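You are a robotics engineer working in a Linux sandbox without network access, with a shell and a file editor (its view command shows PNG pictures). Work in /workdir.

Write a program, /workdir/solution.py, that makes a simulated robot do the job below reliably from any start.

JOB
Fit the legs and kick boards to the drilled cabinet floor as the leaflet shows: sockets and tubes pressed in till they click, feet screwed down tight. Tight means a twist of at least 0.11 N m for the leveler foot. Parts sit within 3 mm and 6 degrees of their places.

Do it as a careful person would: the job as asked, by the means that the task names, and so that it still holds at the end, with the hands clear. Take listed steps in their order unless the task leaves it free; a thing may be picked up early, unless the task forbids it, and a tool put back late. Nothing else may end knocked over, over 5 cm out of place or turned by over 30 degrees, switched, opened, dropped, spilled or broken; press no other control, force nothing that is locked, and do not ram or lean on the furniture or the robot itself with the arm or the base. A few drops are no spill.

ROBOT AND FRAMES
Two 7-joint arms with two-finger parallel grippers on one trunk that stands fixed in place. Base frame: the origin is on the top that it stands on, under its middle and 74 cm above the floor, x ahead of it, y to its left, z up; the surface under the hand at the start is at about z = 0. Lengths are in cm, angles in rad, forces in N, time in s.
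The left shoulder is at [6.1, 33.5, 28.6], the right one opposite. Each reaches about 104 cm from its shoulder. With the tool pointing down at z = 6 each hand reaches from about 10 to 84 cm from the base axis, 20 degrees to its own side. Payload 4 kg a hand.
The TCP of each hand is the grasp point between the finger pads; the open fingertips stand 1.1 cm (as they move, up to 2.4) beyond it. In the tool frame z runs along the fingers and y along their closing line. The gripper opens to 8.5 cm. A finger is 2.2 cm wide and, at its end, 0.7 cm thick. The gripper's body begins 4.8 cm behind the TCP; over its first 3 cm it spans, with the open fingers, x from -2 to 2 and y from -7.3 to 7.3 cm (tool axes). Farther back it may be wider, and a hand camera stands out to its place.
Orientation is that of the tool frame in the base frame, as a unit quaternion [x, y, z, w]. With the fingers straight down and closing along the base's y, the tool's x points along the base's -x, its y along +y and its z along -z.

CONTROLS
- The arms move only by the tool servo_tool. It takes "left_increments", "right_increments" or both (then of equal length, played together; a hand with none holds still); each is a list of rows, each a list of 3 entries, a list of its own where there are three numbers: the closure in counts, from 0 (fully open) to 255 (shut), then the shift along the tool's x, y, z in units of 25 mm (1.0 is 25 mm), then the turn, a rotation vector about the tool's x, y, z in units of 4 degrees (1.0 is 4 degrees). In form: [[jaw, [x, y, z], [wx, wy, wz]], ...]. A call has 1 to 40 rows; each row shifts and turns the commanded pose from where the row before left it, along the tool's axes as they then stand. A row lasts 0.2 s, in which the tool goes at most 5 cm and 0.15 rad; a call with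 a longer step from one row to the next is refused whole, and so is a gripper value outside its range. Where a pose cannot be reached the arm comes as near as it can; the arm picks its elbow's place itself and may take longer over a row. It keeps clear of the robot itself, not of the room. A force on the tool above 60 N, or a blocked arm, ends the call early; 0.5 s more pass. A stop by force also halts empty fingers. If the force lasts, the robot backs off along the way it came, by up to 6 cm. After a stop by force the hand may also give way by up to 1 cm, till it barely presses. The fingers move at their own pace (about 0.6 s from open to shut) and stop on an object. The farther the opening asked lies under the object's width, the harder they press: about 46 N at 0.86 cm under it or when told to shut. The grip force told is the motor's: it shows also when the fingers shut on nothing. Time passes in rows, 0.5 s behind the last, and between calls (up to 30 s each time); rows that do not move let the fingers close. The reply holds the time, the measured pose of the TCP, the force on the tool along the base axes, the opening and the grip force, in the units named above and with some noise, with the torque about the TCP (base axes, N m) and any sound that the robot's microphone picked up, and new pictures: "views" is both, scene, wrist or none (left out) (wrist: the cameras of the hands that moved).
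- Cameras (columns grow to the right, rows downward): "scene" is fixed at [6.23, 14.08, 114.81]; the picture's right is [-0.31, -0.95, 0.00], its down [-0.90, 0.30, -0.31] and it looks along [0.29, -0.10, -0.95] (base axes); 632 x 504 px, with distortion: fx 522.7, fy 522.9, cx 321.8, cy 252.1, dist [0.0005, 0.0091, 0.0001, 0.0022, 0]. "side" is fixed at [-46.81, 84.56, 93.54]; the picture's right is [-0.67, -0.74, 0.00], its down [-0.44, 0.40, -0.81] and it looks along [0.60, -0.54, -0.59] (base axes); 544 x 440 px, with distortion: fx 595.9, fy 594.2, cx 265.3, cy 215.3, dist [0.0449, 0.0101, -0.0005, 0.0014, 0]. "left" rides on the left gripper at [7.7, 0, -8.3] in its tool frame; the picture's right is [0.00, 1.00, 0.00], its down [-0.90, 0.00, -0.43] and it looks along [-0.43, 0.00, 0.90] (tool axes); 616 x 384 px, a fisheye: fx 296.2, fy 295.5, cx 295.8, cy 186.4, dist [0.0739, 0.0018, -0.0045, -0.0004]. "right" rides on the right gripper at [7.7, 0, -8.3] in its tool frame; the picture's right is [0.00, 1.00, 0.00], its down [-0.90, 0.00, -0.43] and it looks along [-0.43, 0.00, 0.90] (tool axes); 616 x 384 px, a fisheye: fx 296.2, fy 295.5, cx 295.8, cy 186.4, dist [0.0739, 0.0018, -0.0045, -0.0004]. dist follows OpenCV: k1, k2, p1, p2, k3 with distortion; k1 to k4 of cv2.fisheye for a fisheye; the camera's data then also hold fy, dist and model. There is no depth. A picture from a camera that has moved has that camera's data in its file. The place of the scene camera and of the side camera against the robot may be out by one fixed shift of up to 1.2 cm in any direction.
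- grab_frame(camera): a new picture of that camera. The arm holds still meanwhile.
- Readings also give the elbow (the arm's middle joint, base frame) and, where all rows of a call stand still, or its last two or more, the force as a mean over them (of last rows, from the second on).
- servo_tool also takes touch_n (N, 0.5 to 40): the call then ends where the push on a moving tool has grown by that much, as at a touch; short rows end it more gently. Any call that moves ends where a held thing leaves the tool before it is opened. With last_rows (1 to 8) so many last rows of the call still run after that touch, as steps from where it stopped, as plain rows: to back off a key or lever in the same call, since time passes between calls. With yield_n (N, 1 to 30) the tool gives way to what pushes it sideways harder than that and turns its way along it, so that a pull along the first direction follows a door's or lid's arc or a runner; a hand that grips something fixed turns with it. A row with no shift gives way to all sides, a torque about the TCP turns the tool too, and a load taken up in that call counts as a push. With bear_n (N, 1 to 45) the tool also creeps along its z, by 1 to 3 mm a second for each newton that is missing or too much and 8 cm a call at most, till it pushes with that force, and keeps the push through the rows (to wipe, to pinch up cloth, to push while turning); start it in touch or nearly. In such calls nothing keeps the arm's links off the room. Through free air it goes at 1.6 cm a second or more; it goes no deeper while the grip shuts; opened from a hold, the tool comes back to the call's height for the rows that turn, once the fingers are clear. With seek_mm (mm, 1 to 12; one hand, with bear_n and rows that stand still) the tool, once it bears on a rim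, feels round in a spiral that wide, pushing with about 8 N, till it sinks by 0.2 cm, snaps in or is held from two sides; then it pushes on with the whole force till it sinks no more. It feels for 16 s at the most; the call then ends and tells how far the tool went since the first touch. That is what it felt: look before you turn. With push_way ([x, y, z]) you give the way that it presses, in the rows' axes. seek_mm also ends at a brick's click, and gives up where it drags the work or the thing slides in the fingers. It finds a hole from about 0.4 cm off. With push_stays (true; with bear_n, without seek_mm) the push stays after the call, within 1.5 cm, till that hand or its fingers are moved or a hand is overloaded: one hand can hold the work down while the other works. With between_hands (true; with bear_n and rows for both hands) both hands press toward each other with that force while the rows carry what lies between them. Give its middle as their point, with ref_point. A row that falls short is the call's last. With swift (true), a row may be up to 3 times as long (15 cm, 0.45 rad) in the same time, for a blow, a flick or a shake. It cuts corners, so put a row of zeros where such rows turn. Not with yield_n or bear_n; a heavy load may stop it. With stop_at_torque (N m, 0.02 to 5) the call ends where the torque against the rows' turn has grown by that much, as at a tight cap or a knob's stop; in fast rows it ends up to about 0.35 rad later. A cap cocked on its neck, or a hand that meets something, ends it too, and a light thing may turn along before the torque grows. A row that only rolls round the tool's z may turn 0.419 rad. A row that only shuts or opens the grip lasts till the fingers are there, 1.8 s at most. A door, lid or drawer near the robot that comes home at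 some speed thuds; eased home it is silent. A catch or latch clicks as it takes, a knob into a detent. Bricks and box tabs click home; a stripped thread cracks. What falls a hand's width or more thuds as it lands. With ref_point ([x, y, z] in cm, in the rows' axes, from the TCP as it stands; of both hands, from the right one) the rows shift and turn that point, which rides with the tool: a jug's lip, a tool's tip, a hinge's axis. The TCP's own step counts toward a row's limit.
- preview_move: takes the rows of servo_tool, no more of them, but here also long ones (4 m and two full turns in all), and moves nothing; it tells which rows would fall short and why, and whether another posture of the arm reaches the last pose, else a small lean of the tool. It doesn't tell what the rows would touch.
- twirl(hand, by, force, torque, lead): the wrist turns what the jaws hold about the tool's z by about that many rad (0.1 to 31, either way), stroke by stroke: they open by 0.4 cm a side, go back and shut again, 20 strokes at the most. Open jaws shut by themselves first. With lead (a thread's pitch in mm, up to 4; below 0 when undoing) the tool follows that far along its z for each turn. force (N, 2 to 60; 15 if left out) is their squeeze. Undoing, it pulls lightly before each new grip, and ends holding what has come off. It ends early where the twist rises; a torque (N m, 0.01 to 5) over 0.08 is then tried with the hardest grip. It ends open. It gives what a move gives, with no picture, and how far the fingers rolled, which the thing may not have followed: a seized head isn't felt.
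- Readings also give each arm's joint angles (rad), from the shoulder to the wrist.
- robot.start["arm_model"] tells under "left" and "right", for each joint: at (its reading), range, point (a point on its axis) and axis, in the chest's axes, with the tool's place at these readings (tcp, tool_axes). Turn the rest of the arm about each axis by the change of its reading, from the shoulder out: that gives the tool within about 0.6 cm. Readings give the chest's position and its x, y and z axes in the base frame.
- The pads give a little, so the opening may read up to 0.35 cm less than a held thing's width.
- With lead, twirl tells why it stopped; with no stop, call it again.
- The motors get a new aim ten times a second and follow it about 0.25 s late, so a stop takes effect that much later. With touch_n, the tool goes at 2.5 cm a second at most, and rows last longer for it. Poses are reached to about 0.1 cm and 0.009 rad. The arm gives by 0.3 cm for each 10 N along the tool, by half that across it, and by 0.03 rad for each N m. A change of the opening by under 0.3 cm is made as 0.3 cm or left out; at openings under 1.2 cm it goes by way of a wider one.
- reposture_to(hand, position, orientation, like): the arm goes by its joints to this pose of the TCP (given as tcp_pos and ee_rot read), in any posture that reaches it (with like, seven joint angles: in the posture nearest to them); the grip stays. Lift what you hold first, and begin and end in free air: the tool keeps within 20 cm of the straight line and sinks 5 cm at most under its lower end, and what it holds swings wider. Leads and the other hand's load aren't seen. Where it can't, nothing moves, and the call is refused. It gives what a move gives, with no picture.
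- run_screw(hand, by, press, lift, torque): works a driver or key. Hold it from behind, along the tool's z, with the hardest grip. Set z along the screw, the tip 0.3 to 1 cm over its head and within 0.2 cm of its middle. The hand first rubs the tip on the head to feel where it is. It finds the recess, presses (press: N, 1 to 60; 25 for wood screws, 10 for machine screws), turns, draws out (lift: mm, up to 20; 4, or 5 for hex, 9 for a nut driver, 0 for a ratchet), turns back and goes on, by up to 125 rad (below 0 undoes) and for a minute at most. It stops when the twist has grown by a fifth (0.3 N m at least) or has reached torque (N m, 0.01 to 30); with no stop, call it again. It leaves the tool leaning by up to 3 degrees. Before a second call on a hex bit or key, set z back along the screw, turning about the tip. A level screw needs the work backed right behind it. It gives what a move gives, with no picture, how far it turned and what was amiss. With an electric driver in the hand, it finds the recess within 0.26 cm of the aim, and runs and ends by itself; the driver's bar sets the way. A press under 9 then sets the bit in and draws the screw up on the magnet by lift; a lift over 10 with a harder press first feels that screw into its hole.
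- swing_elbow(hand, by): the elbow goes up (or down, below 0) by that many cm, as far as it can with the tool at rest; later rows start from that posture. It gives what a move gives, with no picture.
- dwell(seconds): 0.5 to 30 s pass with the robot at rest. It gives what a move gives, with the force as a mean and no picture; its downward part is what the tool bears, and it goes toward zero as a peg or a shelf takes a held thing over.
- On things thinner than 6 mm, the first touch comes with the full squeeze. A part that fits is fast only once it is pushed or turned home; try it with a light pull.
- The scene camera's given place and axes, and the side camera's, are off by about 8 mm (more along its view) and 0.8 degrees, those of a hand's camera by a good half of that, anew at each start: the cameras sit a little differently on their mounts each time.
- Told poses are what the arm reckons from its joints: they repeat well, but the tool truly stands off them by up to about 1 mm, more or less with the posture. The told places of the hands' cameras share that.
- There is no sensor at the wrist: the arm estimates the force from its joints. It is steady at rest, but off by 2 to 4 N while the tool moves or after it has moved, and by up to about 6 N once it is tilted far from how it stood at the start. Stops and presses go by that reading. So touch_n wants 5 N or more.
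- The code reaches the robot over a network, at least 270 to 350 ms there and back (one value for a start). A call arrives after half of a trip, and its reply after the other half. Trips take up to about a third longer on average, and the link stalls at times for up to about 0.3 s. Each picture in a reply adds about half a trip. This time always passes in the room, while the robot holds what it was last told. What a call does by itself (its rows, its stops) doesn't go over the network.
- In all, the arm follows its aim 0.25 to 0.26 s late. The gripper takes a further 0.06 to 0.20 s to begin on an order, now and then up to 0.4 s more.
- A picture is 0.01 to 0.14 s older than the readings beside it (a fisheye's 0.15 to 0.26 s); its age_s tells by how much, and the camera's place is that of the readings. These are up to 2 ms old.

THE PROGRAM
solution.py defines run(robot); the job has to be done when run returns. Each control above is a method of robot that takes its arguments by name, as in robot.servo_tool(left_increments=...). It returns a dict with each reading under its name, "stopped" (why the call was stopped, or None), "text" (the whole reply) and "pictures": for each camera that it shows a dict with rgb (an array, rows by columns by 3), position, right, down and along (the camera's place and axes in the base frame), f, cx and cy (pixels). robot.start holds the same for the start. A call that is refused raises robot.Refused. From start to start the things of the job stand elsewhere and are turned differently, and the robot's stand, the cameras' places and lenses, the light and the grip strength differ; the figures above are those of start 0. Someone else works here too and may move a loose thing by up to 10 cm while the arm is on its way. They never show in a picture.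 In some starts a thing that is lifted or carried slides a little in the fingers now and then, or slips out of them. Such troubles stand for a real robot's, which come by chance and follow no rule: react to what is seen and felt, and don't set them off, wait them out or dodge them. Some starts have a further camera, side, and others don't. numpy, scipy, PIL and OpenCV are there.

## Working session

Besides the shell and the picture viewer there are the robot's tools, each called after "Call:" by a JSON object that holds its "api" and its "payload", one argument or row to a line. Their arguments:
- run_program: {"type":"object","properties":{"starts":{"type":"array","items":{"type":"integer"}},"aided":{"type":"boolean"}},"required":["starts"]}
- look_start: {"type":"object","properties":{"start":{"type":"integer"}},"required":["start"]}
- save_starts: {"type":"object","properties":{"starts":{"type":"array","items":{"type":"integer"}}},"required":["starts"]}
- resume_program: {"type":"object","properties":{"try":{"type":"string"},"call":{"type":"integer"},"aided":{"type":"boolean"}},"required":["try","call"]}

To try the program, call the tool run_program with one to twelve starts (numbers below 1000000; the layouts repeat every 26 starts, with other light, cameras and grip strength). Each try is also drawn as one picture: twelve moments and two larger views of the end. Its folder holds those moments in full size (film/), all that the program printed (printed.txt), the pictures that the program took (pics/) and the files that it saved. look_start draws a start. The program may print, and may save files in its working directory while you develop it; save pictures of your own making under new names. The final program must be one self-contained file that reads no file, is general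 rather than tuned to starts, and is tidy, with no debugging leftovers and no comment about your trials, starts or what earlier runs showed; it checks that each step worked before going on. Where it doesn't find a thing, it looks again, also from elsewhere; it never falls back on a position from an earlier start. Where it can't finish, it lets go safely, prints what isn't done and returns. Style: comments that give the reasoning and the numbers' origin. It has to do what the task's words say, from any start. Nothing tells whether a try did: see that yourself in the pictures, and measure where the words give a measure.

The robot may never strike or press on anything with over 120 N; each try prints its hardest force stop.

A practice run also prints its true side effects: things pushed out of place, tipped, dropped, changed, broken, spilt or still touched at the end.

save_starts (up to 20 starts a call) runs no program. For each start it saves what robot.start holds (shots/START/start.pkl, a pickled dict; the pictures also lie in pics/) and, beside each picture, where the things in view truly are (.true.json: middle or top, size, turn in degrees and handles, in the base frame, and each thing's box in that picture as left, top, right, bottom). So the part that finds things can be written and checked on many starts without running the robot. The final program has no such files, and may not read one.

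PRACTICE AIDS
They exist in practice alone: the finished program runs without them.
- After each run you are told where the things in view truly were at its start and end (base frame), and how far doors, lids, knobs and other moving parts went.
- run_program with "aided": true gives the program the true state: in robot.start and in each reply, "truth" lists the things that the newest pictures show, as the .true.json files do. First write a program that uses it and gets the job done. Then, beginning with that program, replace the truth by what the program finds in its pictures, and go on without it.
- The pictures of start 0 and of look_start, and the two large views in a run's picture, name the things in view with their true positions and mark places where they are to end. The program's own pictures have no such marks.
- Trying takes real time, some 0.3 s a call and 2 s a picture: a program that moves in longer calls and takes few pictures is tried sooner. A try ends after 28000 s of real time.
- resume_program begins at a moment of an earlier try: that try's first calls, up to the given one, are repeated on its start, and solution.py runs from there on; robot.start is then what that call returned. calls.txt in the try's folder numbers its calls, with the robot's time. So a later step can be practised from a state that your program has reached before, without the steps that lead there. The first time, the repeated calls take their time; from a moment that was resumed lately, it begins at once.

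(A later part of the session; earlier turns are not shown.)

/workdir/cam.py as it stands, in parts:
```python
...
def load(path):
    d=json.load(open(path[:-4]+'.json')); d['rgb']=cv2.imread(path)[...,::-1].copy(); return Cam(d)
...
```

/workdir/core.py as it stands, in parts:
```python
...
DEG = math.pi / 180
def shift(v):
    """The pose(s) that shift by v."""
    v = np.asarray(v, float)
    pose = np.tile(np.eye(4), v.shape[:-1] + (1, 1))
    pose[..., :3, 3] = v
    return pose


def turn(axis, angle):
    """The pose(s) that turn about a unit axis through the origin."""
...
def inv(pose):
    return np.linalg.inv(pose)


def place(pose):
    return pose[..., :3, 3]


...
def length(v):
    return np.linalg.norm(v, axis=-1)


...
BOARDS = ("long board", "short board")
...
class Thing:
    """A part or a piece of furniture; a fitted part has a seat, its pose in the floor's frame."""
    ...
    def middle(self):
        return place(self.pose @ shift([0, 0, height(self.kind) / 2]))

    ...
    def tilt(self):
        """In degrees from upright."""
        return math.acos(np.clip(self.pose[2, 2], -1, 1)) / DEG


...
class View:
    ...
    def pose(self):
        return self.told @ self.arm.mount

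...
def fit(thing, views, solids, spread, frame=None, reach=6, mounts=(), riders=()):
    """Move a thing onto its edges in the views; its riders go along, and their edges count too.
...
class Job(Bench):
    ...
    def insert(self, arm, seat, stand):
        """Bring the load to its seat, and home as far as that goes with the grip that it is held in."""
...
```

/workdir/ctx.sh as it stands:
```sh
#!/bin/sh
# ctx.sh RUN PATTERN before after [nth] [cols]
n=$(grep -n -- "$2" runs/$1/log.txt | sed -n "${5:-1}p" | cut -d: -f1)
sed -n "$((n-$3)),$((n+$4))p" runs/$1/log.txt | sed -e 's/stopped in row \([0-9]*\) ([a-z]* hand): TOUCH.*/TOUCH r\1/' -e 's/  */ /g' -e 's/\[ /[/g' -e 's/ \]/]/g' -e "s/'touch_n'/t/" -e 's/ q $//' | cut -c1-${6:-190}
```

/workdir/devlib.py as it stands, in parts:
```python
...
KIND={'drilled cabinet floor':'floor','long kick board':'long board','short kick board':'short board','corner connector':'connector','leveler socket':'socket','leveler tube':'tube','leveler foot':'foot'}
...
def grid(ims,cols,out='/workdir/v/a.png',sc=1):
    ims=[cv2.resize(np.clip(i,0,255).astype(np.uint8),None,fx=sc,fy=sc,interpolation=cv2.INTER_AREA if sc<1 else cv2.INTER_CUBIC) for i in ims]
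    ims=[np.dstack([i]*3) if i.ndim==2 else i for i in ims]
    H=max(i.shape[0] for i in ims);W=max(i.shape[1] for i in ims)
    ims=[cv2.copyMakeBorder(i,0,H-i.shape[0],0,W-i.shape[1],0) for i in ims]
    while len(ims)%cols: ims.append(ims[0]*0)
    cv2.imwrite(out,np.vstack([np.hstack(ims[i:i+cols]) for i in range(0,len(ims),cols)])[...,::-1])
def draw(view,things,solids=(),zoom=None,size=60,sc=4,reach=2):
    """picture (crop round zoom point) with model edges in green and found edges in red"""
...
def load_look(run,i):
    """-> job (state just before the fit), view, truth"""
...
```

View /workdir/v/a.png

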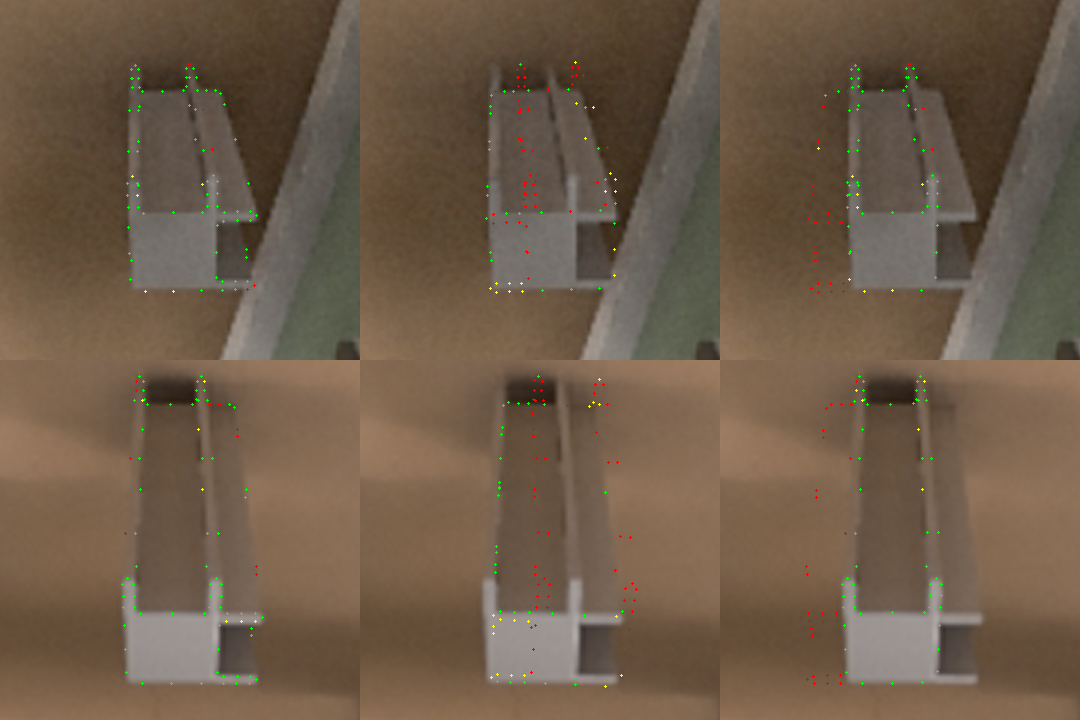

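```bash
cd /workdir && ./ctx.sh 019_start21 "upper arm" 9 3 1 200 | grep -v "checkpoint\|> step"; echo; ./ctx.sh 019_start21 "connector has slid" 12 22 1 150 | grep -v "checkpoint\|> step\|floor True\|look "
```

```text
 #381 921s L servo8 {t: 12} at [15.32 4.02 6.34] off [0.03 -0.02 0.08] F [-1.1 2.4 2.2] w 5.21
 #382 923s L servo7 {t: 8} at [15.33 4.04 2.88] off [0.02 -0.04 0.04] F [-0.9 2.4 3.1] w 5.21
 #383 924s L servo1 at [15.35 4.04 2.91] off [0. -0.04 0.01] F [-1.3 2.5 3.3] w 2.56
 #384 926s L servo4 at [15.32 4.01 9.99] off [0.03 -0.01 -0.07] F [-1.3 1. -0.2] w 2.56
 > set_down left connector 
 #385 932s L repos at [20.99 23.54 17.41] off [-0.04 -0.01 -0.01] F [-0.2 2.6 0.7] w 2.56 q [-1.1 1.1 -1.7 2.3 0.5 1.1 -1.3] 
 #386 935s L repos at [39.48 22.2 10.98] off [-0.08 0.02 -0.04] F [-1.4 1.9 1.2] w 2.56 q [-1.2 1.6 -1.5 2.1 0.8 0.8 -2.1] 
 #387 look 79 left
 load connector [39.52 20.55 8.57] tilt 0.4 sc 0.57 ERR [0.12 -0.05 0.07] ttilt 0 dyaw 89.8 change [-0.08 0.04 0.02] [-0. -0.1 0.1]
 !! SETBACK stopped in row 7 (left hand): the arm was blocked (upper arm on something outside); the commanded pose is now the measured one
> recover
 #389 940s L servo4 at [39.45 22.52 15.77] off [0.05 0.03 0.06] F [-2.7 2.9 0.3] w 2.56

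 #347 850s R servo4 {t: 12} at [28.34 11.54 20.77] off [-0.08 0.01 0.02] F [0.6 0.5 0.3] w 2.56
 #348 852s R servo18 {t: 6} at [28.31 11.5 20.14] off [-0.05 0.05 -1.95] F [1. 0.9 0.9] w 2.56 q TOUCH r8
 #349 853s R servo1 at [28.21 11.57 20.95] off [0.1 -0.07 0.04] F [-0.9 0.1 -0.2] w 2.56
 load connector [28.32 12.19 16.01] tilt 0.2 sc 0.27 ERR [-0.08 0.19 -0.19] ttilt 1 dyaw 90.2 change [-0.07 -0.03 -0.02] [0.1 0.1 0.]
 target [-13.52 -11.45 1.8] short board [40.19 8.29 6.25] tilt 0.1 sc 0.63 ERR [-0.01 -0.11 -0.05] ttilt 0 dyaw -0.0 long board [28.19 -2.28 6.34] til
 #351 855s R servo1 {t: 12} at [28.32 11.56 20.72] off [-0. -0.03 0.02] F [0. 0.2 -0.5] w 2.56
 #352 857s R servo18 {t: 6} at [28.32 11.55 20.13] off [-0. -0.02 -1.99] F [0.7 -0.5 2.1] w 2.56 q TOUCH r7
 #353 858s R servo1 at [28.28 11.55 20.93] off [0.04 0. 0.01] F [0.7 1.3 0.1] w 2.56
 !! SETBACK a connector has slid in the fingers
> recover
 #355 861s R servo4 at [28.3 11.6 27.95] off [-0.02 -0.05 -0.02] F [0.5 1.5 -0.1] w 2.56
 > carry_on right connector
 > put_away right
 > set_down right connector 
 #356 866s R repos at [12.14 19.74 16.52] off [0.01 0.04 -0.03] F [0.2 1.3 0.4] w 2.56 q [1.3 0.7 -0. 1.3 -0.3 1.2 -1.1] 
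 #357 869s R repos at [13.8 2.15 13.27] off [-0. 0.03 0.] F [-1.9 2.3 -0.9] w 2.56 q [1.1 0.9 -0. 1.4 -0.3 1.7 -0.3] 
 load connector [15.03 3.51 8.46] tilt 0.3 sc 0.34 ERR [3.23 3.11 -0.74] ttilt 29 dyaw 90.9 change [0.03 -0.01 0.] [0. -0.1 -0.1]
 #359 871s R servo6 {t: 12} at [13.77 2.18 10.23] off [-0.02 0.02 0.07] F [-0.8 1.9 -0.8] w 2.56
 #360 874s R servo11 {t: 6} at [13.73 2.18 8.79] off [0.02 0.02 0.01] F [-1.8 2.5 0.7] w 2.56
 #361 876s R servo1 at [13.73 2.17 8.79] off [0.02 0.03 0.01] F [-1.7 2.5 1.1] w 3.97
 #362 877s R servo4 at [13.8 2.07 15.86] off [0.03 0.05 -0.06] F [-0.7 2.2 -0.4] w 3.97
 > choose connector
 plan right cost 1.1 grip 0.0 [14.96 2.97 3.99] -> [27.98 12.55 8.7] seat tilt 0 z [-0.01 -0. -1.] [0. -0. -1.] open 5.18 3.98
 > come_for 
 #363 878s R servo1 at [13.8 2.07 15.78] off [0.03 0.05 0.02] F [-0.9 2.2 -0.5] w 5.17
 #364 881s R repos at [15.05 3.53 22.13] off [-0.05 -0. -0.02] F [0. 1.7 0.1] w 5.17 q [1.3 0.3 0. 1.9 -0. 1. -0.5] 
```

```bash
cd /workdir && grep -n "plan \|SETBACK\|part socket\|^ *socket.*tilt [1-9][0-9]\|load socket\|TEXT" runs/019_start14/log.txt | sed -e 's/  */ /g' -e 's/\[ /[/g' -e 's/ \]/]/g' -e 's/ open .*//' -e 's/ moved.*//' | cut -c1-170 | sed -n 10,62p
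```

```text
135: !! SETBACK a socket has slipped out of the fingers
146: part socket [33.22 -39.52 2.31] tilt 1.5 sc 0.81 ERR [0.02 -0.02 0.01] ttilt 0
162: socket [-2.1 -24.78 2.46] tilt 101.2 sc 0.49 ERR [-27.7 -19.28 -1.44] ttilt 29
166: plan right cost 2.4 grip 0.0 [33.22 -39.52 2.31] -> [27.93 -7.54 2.68] seat tilt 0 z [0. -0.03 -1.] [-0. 0. -1.]
173: part socket [33.26 -39.56 2.31] tilt 1.3 sc 0.63 ERR [0.06 -0.06 0.01] ttilt 0
183: load socket [28.01 -7.49 5.93] tilt 0.1 sc 0.70 ERR [0.11 -0.09 0.03] ttilt 1 change [0. 0.08 0.] [-0.1 -0. -0.]
207: TEXT servo_tool ['stopped in row 2 (right hand): the held thing left the tool; the commanded pose is now the measured one']
208: !! SETBACK stopped in row 2 (right hand): the held thing left the tool; the commanded pose is now the measured one
233: socket [-2.1 -24.78 2.46] tilt 101.2 sc 0.49 ERR [-23.6 -24.38 -0.44] ttilt 63
247: !! SETBACK stopped in row 5 (right hand): the force on the tool passed its limit at 65 N (the readings are from after the stop); the commanded pose is now the measur
252: plan left cost 6.8 grip 2.5 [-2.1 -24.78 2.46] -> [35.44 -17.07 3.94] STAGE tilt 29 z [0.1 -0.35 -0.93] [-0.55 -0.55 -0.63]
260: part socket [-2.1 -24.78 2.46] tilt 101.2 sc 0.00 ERR [-23.6 -24.38 -0.44] ttilt 63
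261: !! SETBACK a socket is not where it was
287: socket [-4.57 -56.6 2.47] tilt 109.8 sc 0.42 ERR [-47.47 -30.1 -0.23] ttilt 0
291: plan right cost 7.2 grip 1.8 [-4.57 -56.6 2.47] -> [35.44 -17.08 3.9] STAGE tilt 0 z [-0.23 0.83 -0.5] [-0.74 0.2 -0.64]
297: part socket [-4.57 -56.6 2.47] tilt 109.8 sc 0.00 ERR [-47.47 -30.1 -0.23] ttilt 0
298: !! SETBACK a socket is not where it was
323: plan left cost 2.7 grip 0.8 [41.44 -27.4 3.89] -> [27.94 -26.58 2.71] seat tilt 0 z [-0.21 -0.11 -0.97] [-0.17 0.04 -0.98]
330: part socket [41.44 -27.4 3.89] tilt 3.5 sc 0.06 ERR [-1.46 -0.9 1.19] ttilt 0
331: !! SETBACK a socket is not where it was
356: socket [69.63 -61.94 2.19] tilt 28.9 sc 0.45 ERR [26.73 -35.44 -0.51] ttilt 0
360: plan right cost 2.7 grip 0.8 [69.63 -61.94 2.19] -> [27.93 -26.57 2.72] seat tilt 0 z [0.2 0.25 -0.95] [-0.17 -0.05 -0.98]
367: part socket [69.63 -61.94 2.19] tilt 28.9 sc 0.00 ERR [26.73 -35.44 -0.51] ttilt 0
368: !! SETBACK a socket is not where it was
391: plan right cost 2.4 grip 1.0 [43.72 -27.96 3.95] -> [27.93 -26.57 2.72] seat tilt 0 z [0.14 -0.28 -0.95] [-0.3 -0.17 -0.94]
397: part socket [43.72 -27.96 3.95] tilt 2.2 sc 0.09 ERR [0.82 -1.46 1.25] ttilt 0
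398: !! SETBACK a socket is not where it was
448: socket [72.08 -56.87 2.18] tilt 35.4 sc 0.40 ERR [29.18 -30.37 -0.52] ttilt 0
452: plan right cost 3.2 grip 1.4 [72.08 -56.87 2.18] -> [27.93 -26.56 2.7] seat tilt 0 z [-0.01 0.01 -1.] [-0.5 -0.29 -0.82]
458: part socket [72.08 -56.87 2.18] tilt 35.4 sc 0.00 ERR [29.18 -30.37 -0.52] ttilt 0
459: !! SETBACK a socket is not where it was
504: socket [21.56 -0.57 2.48] tilt 1.2 sc 0.33 ERR [0.06 -0.17 -0.42] ttilt 63
508: plan left cost 1.2 grip 0.0 [21.56 -0.57 2.48] -> [27.93 -26.57 2.68] seat tilt 0 z [0.02 0.01 -1.] [-0. 0. -1.]
514: part socket [21.79 -0.58 2.46] tilt 3.4 sc 0.34 ERR [0.29 -0.18 -0.44] ttilt 63
525: load socket [27.94 -26.64 5.66] tilt 0.2 sc 0.15 ERR [0.04 -0.24 -0.54] ttilt 77 change [0.02 0.01 0.01] [-0. 0.1 -0.]
531: load socket [28.11 -26.73 4.64] tilt 0.2 sc 0.16 ERR [0.01 -0.23 -0.46] ttilt 77 change [0.08 0.01 0.01] [-0.1 -0. -0.]
537: load socket [28.24 -26.71 4.59] tilt 0.2 sc 0.15 ERR [0.04 -0.21 -0.41] ttilt 76 change [-0. 0. 0.] [-0. 0. -0.]
543: load socket [28.41 -26.56 4.61] tilt 0.6 sc 0.17 ERR [0.01 -0.06 -0.49] ttilt 76 change [0.03 0.05 0.02] [0. -0. 0.]
549: load socket [28.19 -26.53 4.58] tilt 0.3 sc 0.17 ERR [-0.01 -0.03 -0.52] ttilt 77 change [0.05 0.03 0.02] [0.1 -0. 0.]
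555: load socket [28.08 -26.76 4.65] tilt 0.2 sc 0.19 ERR [-0.12 -0.06 -0.55] ttilt 76 change [0.01 -0.02 0.] [0. -0. -0.]
561: load socket [28.21 -26.51 4.63] tilt 0.2 sc 0.19 ERR [-0.19 -0.01 -0.57] ttilt 76 change [0.1 0.02 0.02] [0.1 0.1 0.]
567: load socket [28.2 -26.74 4.54] tilt 0.2 sc 0.20 ERR [-0.1 -0.04 -0.56] ttilt 76 change [-0.08 0.01 -0.] [0.1 -0. 0.]
573: load socket [28.32 -26.75 4.6] tilt 0.3 sc 0.20 ERR [-0.08 -0.05 -0.6] ttilt 76 change [-0.03 -0.04 -0.] [0.1 0. -0.]
579: load socket [28.54 -26.7 4.63] tilt 0.4 sc 0.18 ERR [-0.06 -0.1 -0.57] ttilt 76 change [0. 0.03 0.01] [-0. -0. 0.]
585: load socket [28. -26.44 4.61] tilt 0.4 sc 0.21 ERR [-0.1 -0.04 -0.59] ttilt 76 change [0.03 -0. 0.01] [0.2 0. -0.]
591: load socket [28.09 -26.9 4.54] tilt 0.2 sc 0.22 ERR [-0.11 -0.1 -0.56] ttilt 75 change [0.02 -0.01 0.01] [0.1 -0. -0.]
597: load socket [28.33 -26.45 4.6] tilt 0.2 sc 0.20 ERR [-0.17 -0.05 -0.6] ttilt 75 change [0. -0.01 0.01] [0.1 -0. -0.]
603: load socket [27.94 -26.67 4.65] tilt 0.3 sc 0.21 ERR [-0.16 -0.07 -0.55] ttilt 75 change [-0.02 0. 0.01] [0. 0. 0.]
607: !! SETBACK a socket does not go in
617: load socket [28.13 -26.75 5.88] tilt 0.3 sc 0.22 ERR [-0.07 -0.05 -0.62] ttilt 75 change [0.01 0.01 -0.] [0. -0. 0.]
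623: load socket [28.09 -26.62 4.6] tilt 0.3 sc 0.21 ERR [-0.11 -0.12 -0.6] ttilt 75 change [0.04 -0.05 -0.] [0.1 -0. -0.]
629: load socket [28.22 -26.62 4.59] tilt 0.5 sc 0.20 ERR [-0.08 -0.12 -0.61] ttilt 75 change [-0.02 0.01 -0.01] [0. -0. 0.]
635: load socket [28.22 -26.65 4.6] tilt 0.2 sc 0.21 ERR [-0.08 -0.05 -0.6] ttilt 75 change [0.02 0.02 0.] [-0. 0.1 0.]
```

```bash
cd /workdir && sed -n '124,162p;196,250p' runs/019_start14/log.txt | grep -v "^ *\(foot\|tube\|long\|short\|connector\|part\) \|checkpoint\|> step" | sed -e 's/  */ /g' -e 's/\[ /[/g' -e 's/ \]/]/g' -e 's/ q $//' -e 's/off \[[^]]*\] //' | cut -c1-150
```

```text
 #76 212s L repos at [50.1 22.28 30.33] F [0.6 0.4 0.8] w 6.43 q [0.2 0.3 -0. 1.5 0. 1.3 -0.8] 
 #77 216s L repos at [17.04 -20.83 11.14] F [0.3 0.9 -0.3] w 6.43 q [1.4 0.8 0. 1.4 -0. 1. -1.6] 
 #78 look 20 left
 > pick_up 
 #79 219s L servo7 {'touch_n': 12} at [17.09 -20.71 7.72] F [1. 0.1 1.9] w 6.43
 #80 221s L servo8 {'touch_n': 8} at [17.11 -20.73 4.19] F [0.5 0.1 3.4] w 6.43
 #81 223s L servo1 at [17.11 -20.74 4.24] F [0.6 0.1 3.5] w 3.71
 #82 225s L servo4 at [17.11 -20.75 11.17] F [1.6 0.2 -0.8] w 3.71
 > insert left 
 TEXT reposture_to ['stopped (left hand): the held thing left the tool; the commanded pose is now the measured one']
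 !! SETBACK a socket has slipped out of the fingers
> recover
 #84 229s L servo4 at [27.96 -7.51 15.13] F [1.2 0.3 -1.2] w 0.45
 > review 
 #85 230s L servo1 at [27.95 -7.51 15.12] F [1.2 0.4 -0.8] w 5.18
 #86 233s L repos at [26.02 -9.34 27.2] F [0.2 0.3 -0.5] w 5.18 q [1.4 0.3 -0. 1.7 0.5 1.1 -1.6] 
 #87 look 21 left
 #88 236s L repos at [26.46 -7.64 27.16] F [0.6 -1.4 -0.3] w 5.18 q [1.3 0.2 -0.1 1.9 0.5 0.8 -1.1] 
 #89 look 22 left
 floor True floor [35.44 -17.03 0.87] tilt 0.0 sc 0.80 ERR [0.04 -0.03 -0.03] ttilt 0 dyaw 0.0 change [0.05 0.04 -0.04] [-0.01 -0. 0.01]
 ends 0.01 -> 0.03 [9.14 -45.39 1.33] [-0.44 -0.9 0.02]
 socket [33.22 -39.52 2.31] tilt 1.5 sc 0.81 ERR [0.02 -0.02 0.01] ttilt 0
 socket [-2.1 -24.78 2.46] tilt 101.2 sc 0.49 ERR [-27.7 -19.28 -1.44] ttilt 29
 > press socket
 #109 281s R servo1 at [28.13 -7.68 12.01] F [-1.1 -0.1 0.6] w 4.22
 #110 282s R repos at [27.94 -7.58 15.44] F [-1.9 0.6 -0.4] w 4.22 q [0. 0.6 -1.2 2.1 0.7 1. -0.] 
 #111 look 26 right
 floor True floor [35.46 -17.08 0.9] tilt 0.0 sc 0.75 ERR [0.06 -0.08 -0.] ttilt 0 dyaw 0.0 change [0.01 0. -0.02] [-0.03 -0.07 0.03]
 over 0.11 askew 0.0 socket [27.96 -7.58 2.81] tilt 0.2 sc 0.72 ERR [0.06 -0.08 0.01] ttilt 0
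 #112 284s R servo1 at [27.93 -7.58 15.4] F [-1.8 0.5 -0.4] w 2.37
 #113 287s R servo13 {'touch_n': 12} at [27.97 -7.56 9.41] F [-2.2 -1.3 2.8] w 2.37
 #114 292s R servo34 {'touch_n': 6} at [27.95 -7.52 7.32] F [-2. -1.1 2.9] w 2.37 q stopped in row 17 (right hand): TOUCH; the commanded pose now lies
 #115 293s R servo5 {'bear_n': 35} at [27.98 -7.46 7.28] F [-4.3 -4.6 34.4] w 2.5
 #116 296s R servo5 {'bear_n': 45} at [27.95 -7.53 7.2] F [-5.8 -7.3 46.4] w 2.37 q heard: snap
 TEXT servo_tool ['stopped in row 2 (right hand): the held thing left the tool; the commanded pose is now the measured one']
 !! SETBACK stopped in row 2 (right hand): the held thing left the tool; the commanded pose is now the measured one
> recover
 #118 298s R servo4 at [27.9 -7.63 15.72] F [-0.8 -0.6 -0.8] w 2.4
 > review 
 #119 300s R servo1 at [27.9 -7.6 15.69] F [-0.9 -0.6 -0.5] w 5.18
 #120 305s R repos at [26.02 -9.14 27.16] F [-2.4 -1.7 1.9] w 5.18 q [0.7 -0.1 -0.6 2.1 0.5 1. -1.5] 
 #121 look 27 right
 #122 309s R repos at [27.68 -6.19 27.16] F [-2. -2.7 2.] w 5.18 q [1.2 0.3 -0. 1.7 0.4 1.4 -2.4] 
 #123 look 28 right
 floor True floor [35.41 -17.06 0.9] tilt 0.0 sc 0.77 ERR [0.01 -0.06 -0.] ttilt 0 dyaw 0.1 change [-0.05 0.02 0.] [0.05 -0.05 0.04]
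 ends 0.03 -> 0.05 [9.07 -45.43 1.33] [-0.44 -0.9 0.03]
 socket [-2.1 -24.78 2.46] tilt 101.2 sc 0.49 ERR [-23.6 -24.38 -0.44] ttilt 63
 > press socket
 #124 311s R servo1 at [27.67 -6.2 27.18] F [-2. -2.7 2.] w 4.19
 #125 314s R repos at [27.87 -7.55 15.38] F [-2.7 0.1 1.1] w 4.19 q [0.4 0.3 -0.6 2.1 0.3 0.8 -2.2] 
 #126 look 29 right
 floor True floor [35.44 -17.07 0.86] tilt 0.0 sc 0.75 ERR [0.04 -0.07 -0.04] ttilt 0 dyaw 0.1 change [0.03 -0.01 -0.04] [-0.03 0.04 -0.01]
 over 0.12 askew 0.0 socket [27.94 -7.59 2.78] tilt 0.3 sc 0.69 ERR [0.04 -0.09 0.08] ttilt 0
 #127 317s R servo1 at [27.88 -7.56 15.37] F [-2.7 0. 1.1] w 2.4
 #128 320s R servo13 {'touch_n': 12} at [27.89 -7.57 9.36] F [-2.8 1.2 1.1] w 2.4
 #129 324s R servo34 {'touch_n': 6} at [27.91 -7.6 7.23] F [-1.1 0.2 1.5] w 2.4 q stopped in row 17 (right hand): TOUCH; the commanded pose now lies o
 #130 326s R servo5 {'bear_n': 35} at [27.92 -7.58 7.21] F [-6.2 -5. 34.7] w 2.37
 #131 328s R servo5 {'bear_n': 45} at [27.92 -7.58 7.2] F [-6.9 -6.8 47.2] w 2.37
 !! SETBACK stopped in row 5 (right hand): the force on the tool passed its limit at 65 N (the readings are from after the stop); the commanded pose i
 #133 332s R servo4 at [27.93 -7.59 14.15] F [-0.6 0.4 -0.9] w 2.53
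```

```bash
cd /workdir && n=$(grep -n "foot has slid" runs/019_start23/log.txt | head -1 | cut -d: -f1); tail -n +$((n-14)) runs/019_start23/log.txt | grep "plan \|SETBACK\|part foot\|^ *foot.*\|load foot\|TEXT\|over .*foot\|> put_away\|> screw" | grep -v "moved \[[ -]*0\.0[0-9]* *-*0\.0[0-9]* *-*0\.0" | sed -e 's/  */ /g' -e 's/\[ /[/g' -e 's/ \]/]/g' -e 's/ open .*//' -e 's/ moved.*//' -e 's/askew 0.0 //' | cut -c1-150 | head -64
```

```text
 !! SETBACK a foot has slid in the fingers
 > put_away right
 load foot [15.07 -0.06 5.7] tilt 0.1 sc 0.72 ERR [0.27 -0.06 -0.3] ttilt 24 change [-0.11 -0.04 -0.] [0. -0.1 -0.]
 plan left cost 6.2 grip 0.4 [38.72 -13.8 1.44] -> [56.71 -14.41 1.44] SHOVE tilt 90 z [0. -0. -1.] [0. -0. -1.]
 foot [39.39 -20.68 1.7] tilt 3.0 sc 0.72 ERR [0.09 0.02 -0.] ttilt 4
 foot [40.89 -35.28 1.69] tilt 1.6 sc 0.70 ERR [0.19 0.02 -0.01] ttilt 0
 foot [14.91 0.01 1.55] tilt 0.2 sc 0.72 ERR [-0.09 -1.89 -0.15] ttilt 49
 foot [31.15 -21.64 1.65] tilt 4.4 sc 0.68 ERR [0.05 0.06 -0.15] ttilt 6
 plan right cost 2.9 grip 0.5 [56.11 -13.93 1.52] -> [43.39 27.51 6.9] seat tilt 0 z [-0.51 0. -0.86] [-0.17 0.85 -0.5]
 plan left cost 0.9 grip 0.0 [42.62 55.21 4.48] -> [46.83 18.99 6.25] seat tilt 0 z [0. 0. -1.] [-0. -0. -1.]
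 plan left cost 2.3 grip 0.5 [26.05 42.47 4.47] -> [33.06 5.25 6.31] seat tilt 0 z [-0.34 -0. -0.94] [0.34 -0.02 -0.94]
 plan right cost 2.5 grip 0.5 [14.77 25.64 4.48] -> [45.79 4.44 8.71] seat tilt 0 z [-0.34 -0.02 -0.94] [-0.02 -0.34 -0.94]
 plan right cost 0.8 grip 0.0 [39.39 -20.68 1.7] -> [27.23 9.53 12.7] seat tilt 0 z [-0.03 -0.04 -1.] [0. 0. -1.]
 load foot [27.28 9.59 15.11] tilt 0.1 sc 0.55 ERR [0.08 0.09 0.01] ttilt 1 change [-0.07 0.01 0.01] [-0. 0.1 -0.]
 over 1.15 foot [27.24 9.44 12.65] tilt 0.1 sc 0.62 ERR [0.14 0.04 -0.05] ttilt 0
 > screw foot
 over 1.13 foot [27.24 9.46 12.62] tilt 0.1 sc 0.61 ERR [0.14 0.06 -0.08] ttilt 0
 over -0.00 foot [27.11 9.44 11.5] tilt 0.1 sc 0.47 ERR [0.01 -0.06 0.] ttilt 0
 plan right cost 1.0 grip 0.0 [40.89 -35.28 1.69] -> [42.06 8.23 12.72] seat tilt 0 z [-0.02 -0.02 -1.] [0. 0. -1.]
 part foot [40.77 -35.31 1.68] tilt 0.3 sc 0.70 ERR [0.07 -0.01 -0.02] ttilt 0
 load foot [42.01 8.16 15.12] tilt 0.3 sc 0.55 ERR [0.01 -0.04 0.02] ttilt 0 change [-0.12 0.02 -0.] [-0. 0.1 -0.]
 over 1.20 foot [42.16 8.24 12.69] tilt 0.1 sc 0.53 ERR [0.06 0.04 -0.01] ttilt 0
 > screw foot
 over 1.20 foot [42.15 8.26 12.71] tilt 0.1 sc 0.55 ERR [0.05 0.06 0.01] ttilt 0
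 over 0.03 foot [42.08 8.21 11.51] tilt 0.1 sc 0.53 ERR [-0.02 0.01 -0.09] ttilt 0
 plan right cost 1.1 grip 0.0 [14.91 0.01 1.55] -> [28.7 28.39 12.66] seat tilt 0 z [0. 0. -1.] [0. 0. -1.]
 part foot [14.91 0.01 1.55] tilt 0.2 sc 0.15 ERR [-0.09 -1.89 -0.15] ttilt 49
 !! SETBACK a foot is not where it was
 foot [31.15 -21.64 1.65] tilt 4.4 sc 0.68 ERR [0.05 0.06 -0.15] ttilt 6
 foot [15.42 2.46 1.72] tilt 0.2 sc 0.57 ERR [0.42 0.56 0.02] ttilt 49
 plan right cost 1.0 grip 0.0 [15.42 2.46 1.72] -> [28.73 28.4 12.7] seat tilt 0 z [0. 0. -1.] [0. 0. -1.]
 part foot [15. 1.93 1.78] tilt 49.6 sc 0.59 ERR [0. 0.03 0.08] ttilt 49
 plan left cost 1.7 grip 0.5 [31.15 -21.64 1.65] -> [43.68 27.19 12.74] seat tilt 0 z [-0. -0.08 -1.] [0. 0. -1.]
 part foot [31.17 -21.65 1.72] tilt 4.8 sc 0.77 ERR [0.07 0.05 -0.08] ttilt 6
 !! SETBACK a foot has slid in the fingers
 load foot [43.72 26.95 15.12] tilt 0.1 sc 0.56 ERR [0.02 -0.15 -0.18] ttilt 20 change [-0. -0.01 0.] [0. -0.1 -0.]
 TEXT servo_tool ['heard: thud']
 over None foot [43.63 27.11 12.73] tilt 0.1 sc 0.07 ERR [3.73 5.31 9.23] ttilt 180
 !! SETBACK a foot has not stayed in its place
 foot [15. 1.93 1.78] tilt 49.6 sc 0.59 ERR [0. 0.03 0.08] ttilt 49
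 foot [39.88 21.86 3.43] tilt 0.5 sc 0.79 ERR [-0.02 0.06 -0.07] ttilt 180
 plan left cost 1.4 grip 0.0 [39.88 21.86 3.43] -> [43.7 27.09 12.65] seat tilt 0 z [-0.01 -0.01 -1.] [0. -0. -1.]
 part foot [39.51 21.63 3.41] tilt 2.1 sc 0.43 ERR [-0.39 -0.17 -0.09] ttilt 180
 !! SETBACK the fingers have not got a foot as they should
 part foot [39.98 21.73 3.33] tilt 1.0 sc 0.84 ERR [0.08 0.03 -0.17] ttilt 180
 foot [15. 1.93 1.78] tilt 49.6 sc 0.59 ERR [0. 0.03 0.08] ttilt 49
 foot [39.98 21.73 3.33] tilt 1.0 sc 0.84 ERR [0.08 0.03 -0.17] ttilt 180
 plan left cost 1.9 grip 0.0 [39.98 21.73 3.33] -> [43.68 27.14 12.7] seat tilt 0 z [0.02 -0.01 -1.] [0. -0. -1.]
 part foot [39.46 21.78 3.31] tilt 2.0 sc 0.44 ERR [-0.44 0.08 -0.19] ttilt 180
 !! SETBACK the fingers have not got a foot as they should
 part foot [40. 21.84 3.21] tilt 1.8 sc 0.88 ERR [0. 0.14 -0.29] ttilt 180
 foot [15. 1.93 1.78] tilt 49.6 sc 0.59 ERR [0. 0.03 0.08] ttilt 49
 foot [40. 21.84 3.21] tilt 1.8 sc 0.88 ERR [0. 0.14 -0.29] ttilt 180
 plan left cost 2.5 grip 0.0 [40. 21.84 3.21] -> [43.72 27.13 12.72] seat tilt 0 z [0.02 -0.03 -1.] [0. -0. -1.]
 part foot [39.75 21.47 3.2] tilt 2.5 sc 0.50 ERR [-0.25 -0.23 -0.3] ttilt 180
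 !! SETBACK the fingers have not got a foot as they should
 part foot [40.3 21.64 3.13] tilt 2.3 sc 0.88 ERR [0. -0.06 -0.37] ttilt 180
 foot [15. 1.93 1.78] tilt 49.6 sc 0.59 ERR [0. 0.03 0.08] ttilt 49
 foot [40.3 21.64 3.13] tilt 2.3 sc 0.88 ERR [0. -0.06 -0.37] ttilt 180
 plan right cost 3.2 grip 1.5 [40.3 21.64 3.13] -> [43.64 27.12 12.65] seat tilt 0 z [0.27 0.16 -0.95] [0.31 0.14 -0.94]
 part foot [39.8 21.41 3.11] tilt 1.1 sc 0.32 ERR [-0.5 -0.29 -0.39] ttilt 180
 !! SETBACK the fingers have not got a foot as they should
 part foot [40.58 22.11 3.07] tilt 1.4 sc 0.87 ERR [-0.12 -0.09 -0.43] ttilt 180
 foot [15. 1.93 1.78] tilt 49.6 sc 0.59 ERR [0. 0.03 0.08] ttilt 49
```

```bash
cd /workdir
cat > dev/h1.py <<'EOF'
# all in-hand looks: believed hold vs truth
import sys; sys.path.insert(0,'/workdir')
from devlib import *
import os
def inhand(pattern):
    for f in sorted(glob.glob(f'/workdir/runs/{pattern}/look*.pkl')):
        L=pickle.load(open(f,'rb')); job=pickle.loads(L['state'])
        arm=[a for a in job.arms if a.side==L['side']][0]
        if not arm.load or not L['truth']: continue
        p=arm.load; c=p.middle()
        if p.kind in BOARDS: c=place(p.pose@shift([0,2.35,4.5]))
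        if p.kind=='connector': c=place(p.pose@shift([.4,.4,4.5]))
        T=[t for t in L['truth'] if KIND.get(t['name'])==p.kind]
        if not T: continue
        t=min(T,key=lambda t:length(c-t['centre']))
        yield f.split('/')[-2],int(f[-7:-4]),p,arm,t,(np.array(t['centre'])-c)@arm.tool[:3,:3]
if __name__=='__main__':
    n=0; last=None
    for pat in sys.argv[1:]:
      for run,k,p,arm,t,d in inhand(pat):
        n+=1
        if length(d)>0.33 or abs(t['tilt']-p.tilt())>3:
            key=(run,p.kind,tuple(d.round(0)))
            if key!=last: print(run,k,p.kind,'off(tool)',d,'tilt %.0f true %s'%(p.tilt(),t['tilt']))
            last=key
    print(n)
EOF
python3 dev/h1.py '016_*' '019_*'
```

```text
016_start11 44 tube off(tool) [-0.04 -0.01  0.09] tilt 0 true 180
016_start11 45 tube off(tool) [-1.58 -0.04 -0.88] tilt 86 true 92
016_start11 48 tube off(tool) [-1.25  0.01 -0.25] tilt 88 true 87
016_start11 52 tube off(tool) [-0.85 -0.02  0.81] tilt 0 true 178
016_start11 78 tube off(tool) [-0.12  0.06  0.26] tilt 3 true 6
016_start18 48 tube off(tool) [-0.1   0.04  0.36] tilt 0 true 0
016_start18 60 connector off(tool) [0.33 0.06 0.01] tilt 0 true 0
016_start21 46 long board off(tool) [ 0.04 -0.05  0.44] tilt 0 true 0
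016_start21 64 foot off(tool) [0.29 0.49 0.01] tilt 0 true 50
016_start21 65 foot off(tool) [ 0.36  0.56 -0.05] tilt 0 true 51
016_start21 70 foot off(tool) [ 0.5   0.75 -0.08] tilt 0 true 51
016_start23 55 short board off(tool) [-0.62 -0.04  0.12] tilt 0 true 1
019_start11 22 socket off(tool) [ 1.18  0.01 -0.42] tilt 0 true 27
019_start11 66 connector off(tool) [-2.1   0.1  -0.78] tilt 0 true 51
019_start11 67 connector off(tool) [-1.59  0.44  4.17] tilt 0 true 2
019_start11 71 connector off(tool) [-1.48  0.44  4.13] tilt 0 true 2
019_start11 73 connector off(tool) [-1.52  0.49  4.12] tilt 0 true 2
019_start11 74 connector off(tool) [-1.48  0.49  4.11] tilt 0 true 2
019_start11 75 connector off(tool) [-1.54  0.5   4.09] tilt 0 true 2
019_start11 76 connector off(tool) [-1.48  0.47  4.1 ] tilt 0 true 2
019_start14 65 socket off(tool) [ 0.18  0.19 -0.54] tilt 0 true 77
019_start14 66 socket off(tool) [ 0.19  0.21 -0.44] tilt 0 true 77
019_start14 69 socket off(tool) [ 0.06  0.06 -0.5 ] tilt 0 true 77
019_start14 87 socket off(tool) [-0.04  0.11 -0.48] tilt 0 true 74
019_start14 88 socket off(tool) [-0.19  0.14 -0.55] tilt 0 true 74
019_start14 90 socket off(tool) [-0.13  0.22 -0.49] tilt 1 true 75
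019_start14 91 socket off(tool) [-0.12  0.09 -0.57] tilt 0 true 74
019_start14 92 socket off(tool) [ 0.34  0.29 -2.28] tilt 0 true 79
019_start21 74 connector off(tool) [-3.46 -0.07  2.92] tilt 0 true 29
019_start21 84 connector off(tool) [-0.44 -0.11  0.59] tilt 0 true 23
019_start21 89 connector off(tool) [ 0.07 -0.02  0.11] tilt 0 true 180
019_start23 48 foot off(tool) [ 0.27 -0.05 -0.15] tilt 0 true 24
019_start23 83 foot off(tool) [0.03 0.01 0.62] tilt 1 true 2
019_start23 84 foot off(tool) [ 0.16 -0.12 -0.12] tilt 0 true 20
019_start23 117 foot off(tool) [-0.19  0.08 -0.62] tilt 0 true 177
019_start5 46 tube off(tool) [ 0.24 -0.08 -0.25] tilt 0 true 0
352
```

```bash
cd /workdir && ./ctx.sh 019_start11 "socket has slid" 14 14 1 170 | grep -v "checkpoint\|> step\|floor True"; cat > /tmp/t5.py <<'EOF'
import sys; sys.path.insert(0,'/workdir')
from devlib import *
ims=[]
for run,k in (('019_start11',22),('019_start23',47),('019_start23',83),('019_start23',84)):
    job,v,truth=load_look(run,k); arm=v.arm; p=arm.load
    if p is None: print('no load',run,k); continue
    cover=job.cover(p); before=arm.hold; mid=p.middle()
    res=[]
    for deg,sl,pi,re in ((0,.05,.012,8),(0,.5,.1,12),(0,1,.3,30),(-45,.5,.1,12),(-45,1,.3,30),(45,.5,.1,12),(45,1,.3,30)):
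        t=Thing(p.kind,arm.tool@turn(Y,deg*DEG)@before); s=fit(t,[v],cover,[.1+sl,.08,sl,.01,pi,.01],arm.tool,re)
        res.append((s,t)); h=inv(arm.tool)@t.pose@inv(before)
        print(run,k,deg,sl,'%.2f'%s,(t.middle()-mid)@arm.tool[:3,:3],Rotation.from_matrix(h[:3,:3]).as_rotvec()[1].round(2)/DEG//1)
    ims+=[draw(v,[res[0][1]],cover,zoom=mid,size=80,sc=2),draw(v,[max(res,key=lambda r:r[0])[1]],cover,zoom=mid,size=80,sc=2)]
grid(ims,4)
EOF
python3 /tmp/t5.py
```

```text
 #80 229s L repos at [-0.66 -14.81 21.37] off [0.04 -0.06 -0.02] F [-1.3 -0.8 0.9] w 6.4 q [1.5 0.4 0.2 1.7 -0.6 1. -1.4] 
 #81 231s L repos at [-8.88 -16.22 10.98] off [0.03 -0.05 0.06] F [-0.8 1.5 1.3] w 6.4 q [1.7 0.6 0.1 1.8 -0.8 0.7 -1.3] 
 #82 look 21 left
 part socket [-9.8 -16.52 2.19] tilt 24.8 sc 0.33 ERR [-1.2 -0.42 0.09] ttilt 0 moved [-0.1 0.01 0.01]
 > pick_up 
 #83 234s L servo7 {t: 12} at [-8.95 -16.5 7.51] off [0.04 0.01 0.05] F [-0.8 0. 0.1] w 6.4
 #84 236s L servo7 {t: 8} at [-8.97 -16.33 4.02] off [0.02 -0.02 0.04] F [-1.9 1.3 -1.] w 6.4
 #85 238s L servo1 at [-8.94 -16.42 4.27] off [-0.01 0.07 -0.21] F [-0.4 0. 4.] w 3.69
 #86 240s L servo4 at [-8.88 -16.34 11.08] off [-0.07 -0.01 -0.02] F [0.6 0.9 0.] w 3.69
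 > insert left 
 #87 242s L repos at [19.59 -17.78 12.36] off [-0.03 0.01 -0.] F [-1.4 0. 0.] w 3.69 q [1.6 0.7 0.5 1.5 -0.4 1. -1.8] 
 #88 243s L repos at [21.73 -19.03 7.94] off [0. 0.04 0.03] F [-0.5 -0.3 -0.8] w 3.69 q [1.6 0.8 0.5 1.5 -0.4 1. -1.8] 
 #89 look 22 left
 !! SETBACK a socket has slid in the fingers
> recover
 #90 246s L servo4 at [21.73 -19.11 14.94] off [-0. 0.08 -0.] F [-0.7 -0.7 1.3] w 3.69
 > carry_on left socket
 > insert left 
 #91 249s L repos at [21.48 -18.99 7.97] off [-0.03 -0.04 -0.02] F [-0.3 -0.3 0.4] w 3.69 q [1.1 0.9 -0. 1.3 -0.4 1.1 -1.] 
 #92 look 23 left
 load socket [21.81 -19. 5.94] tilt 0.2 sc 0.61 ERR [0.01 -0.1 0.14] ttilt 2 change [0.01 -0.01 -0.] [0. -0. -0.]
 #93 251s L servo4 {t: 12} at [21.41 -19.05 6.45] off [-0.02 0.01 -0.01] F [-1.3 0.1 -0.6] w 3.69
 #94 254s L servo10 {t: 6} at [21.39 -19.05 5.05] off [-0. 0.01 -0.11] F [-0.7 0.6 2.5] w 3.69
 #95 256s L servo2 {t: 8} at [21.42 -19.06 5.04] off [-0.03 0.02 -0.7] F [-0.6 1.2 2.5] w 3.69 q TOUCH r2
 #96 258s L servo5 {'bear_n': 35} at [21.43 -19.04 4.87] off [-0.01 -0.02 0.17] F [-2.4 9.7 34.4] w 3.69 q heard: snap
019_start11 22 0 0.05 0.19 [0.1  0.04 0.  ] 0.0
019_start11 22 0 0.5 0.68 [ 1.05  0.06 -0.62] 22.0
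019_start11 22 0 1 0.70 [ 1.04  0.07 -0.57] 24.0
019_start11 22 -45 0.5 0.17 [-1.3   0.02 -0.74] -44.0
019_start11 22 -45 1 0.24 [-2.14 -0.16 -0.68] -38.0
019_start11 22 45 0.5 0.60 [ 1.12  0.04 -0.24] 33.0
019_start11 22 45 1 0.71 [ 1.04  0.07 -0.54] 24.0
019_start23 47 0 0.05 0.57 [0.09 0.05 0.02] 0.0
019_start23 47 0 0.5 0.60 [-0.05  0.07  0.16] -2.0
019_start23 47 0 1 0.71 [-0.2   0.06  0.17] -25.0
019_start23 47 -45 0.5 0.20 [-1.21 -0.02 -0.68] -45.0
019_start23 47 -45 1 0.13 [-1.31  0.14 -0.91] -54.0
019_start23 47 45 0.5 0.09 [ 1.42 -0.03 -0.59] 44.0
019_start23 47 45 1 0.61 [-0.03  0.08  0.14] -1.0
019_start23 83 0 0.05 0.37 [0.31 0.08 0.01] 0.0
019_start23 83 0 0.5 0.61 [0.11 0.09 0.64] 1.0
019_start23 83 0 1 0.77 [-0.08  0.09  0.71] -23.0
019_start23 83 -45 0.5 0.24 [-2.43  0.06 -1.01] -47.0
019_start23 83 -45 1 0.32 [-2.16  0.15 -1.53] -57.0
019_start23 83 45 0.5 0.26 [ 1.75  0.01 -0.22] 46.0
019_start23 83 45 1 0.29 [ 2.09  0.07 -2.1 ] 32.0
019_start23 84 0 0.05 0.56 [-0.01 -0.02  0.  ] -0.0
019_start23 84 0 0.5 0.59 [ 0.24  0.02 -0.18] 4.0
019_start23 84 0 1 0.61 [ 0.29  0.02 -0.23] 5.0
019_start23 84 -45 0.5 0.10 [-2.35  0.02 -1.34] -46.0
019_start23 84 -45 1 0.38 [ 0.   -0.02 -2.92] -63.0
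019_start23 84 45 0.5 0.20 [ 2.6  -0.02 -0.94] 47.0
019_start23 84 45 1 0.23 [ 3.01  0.13 -1.63] 47.0
```

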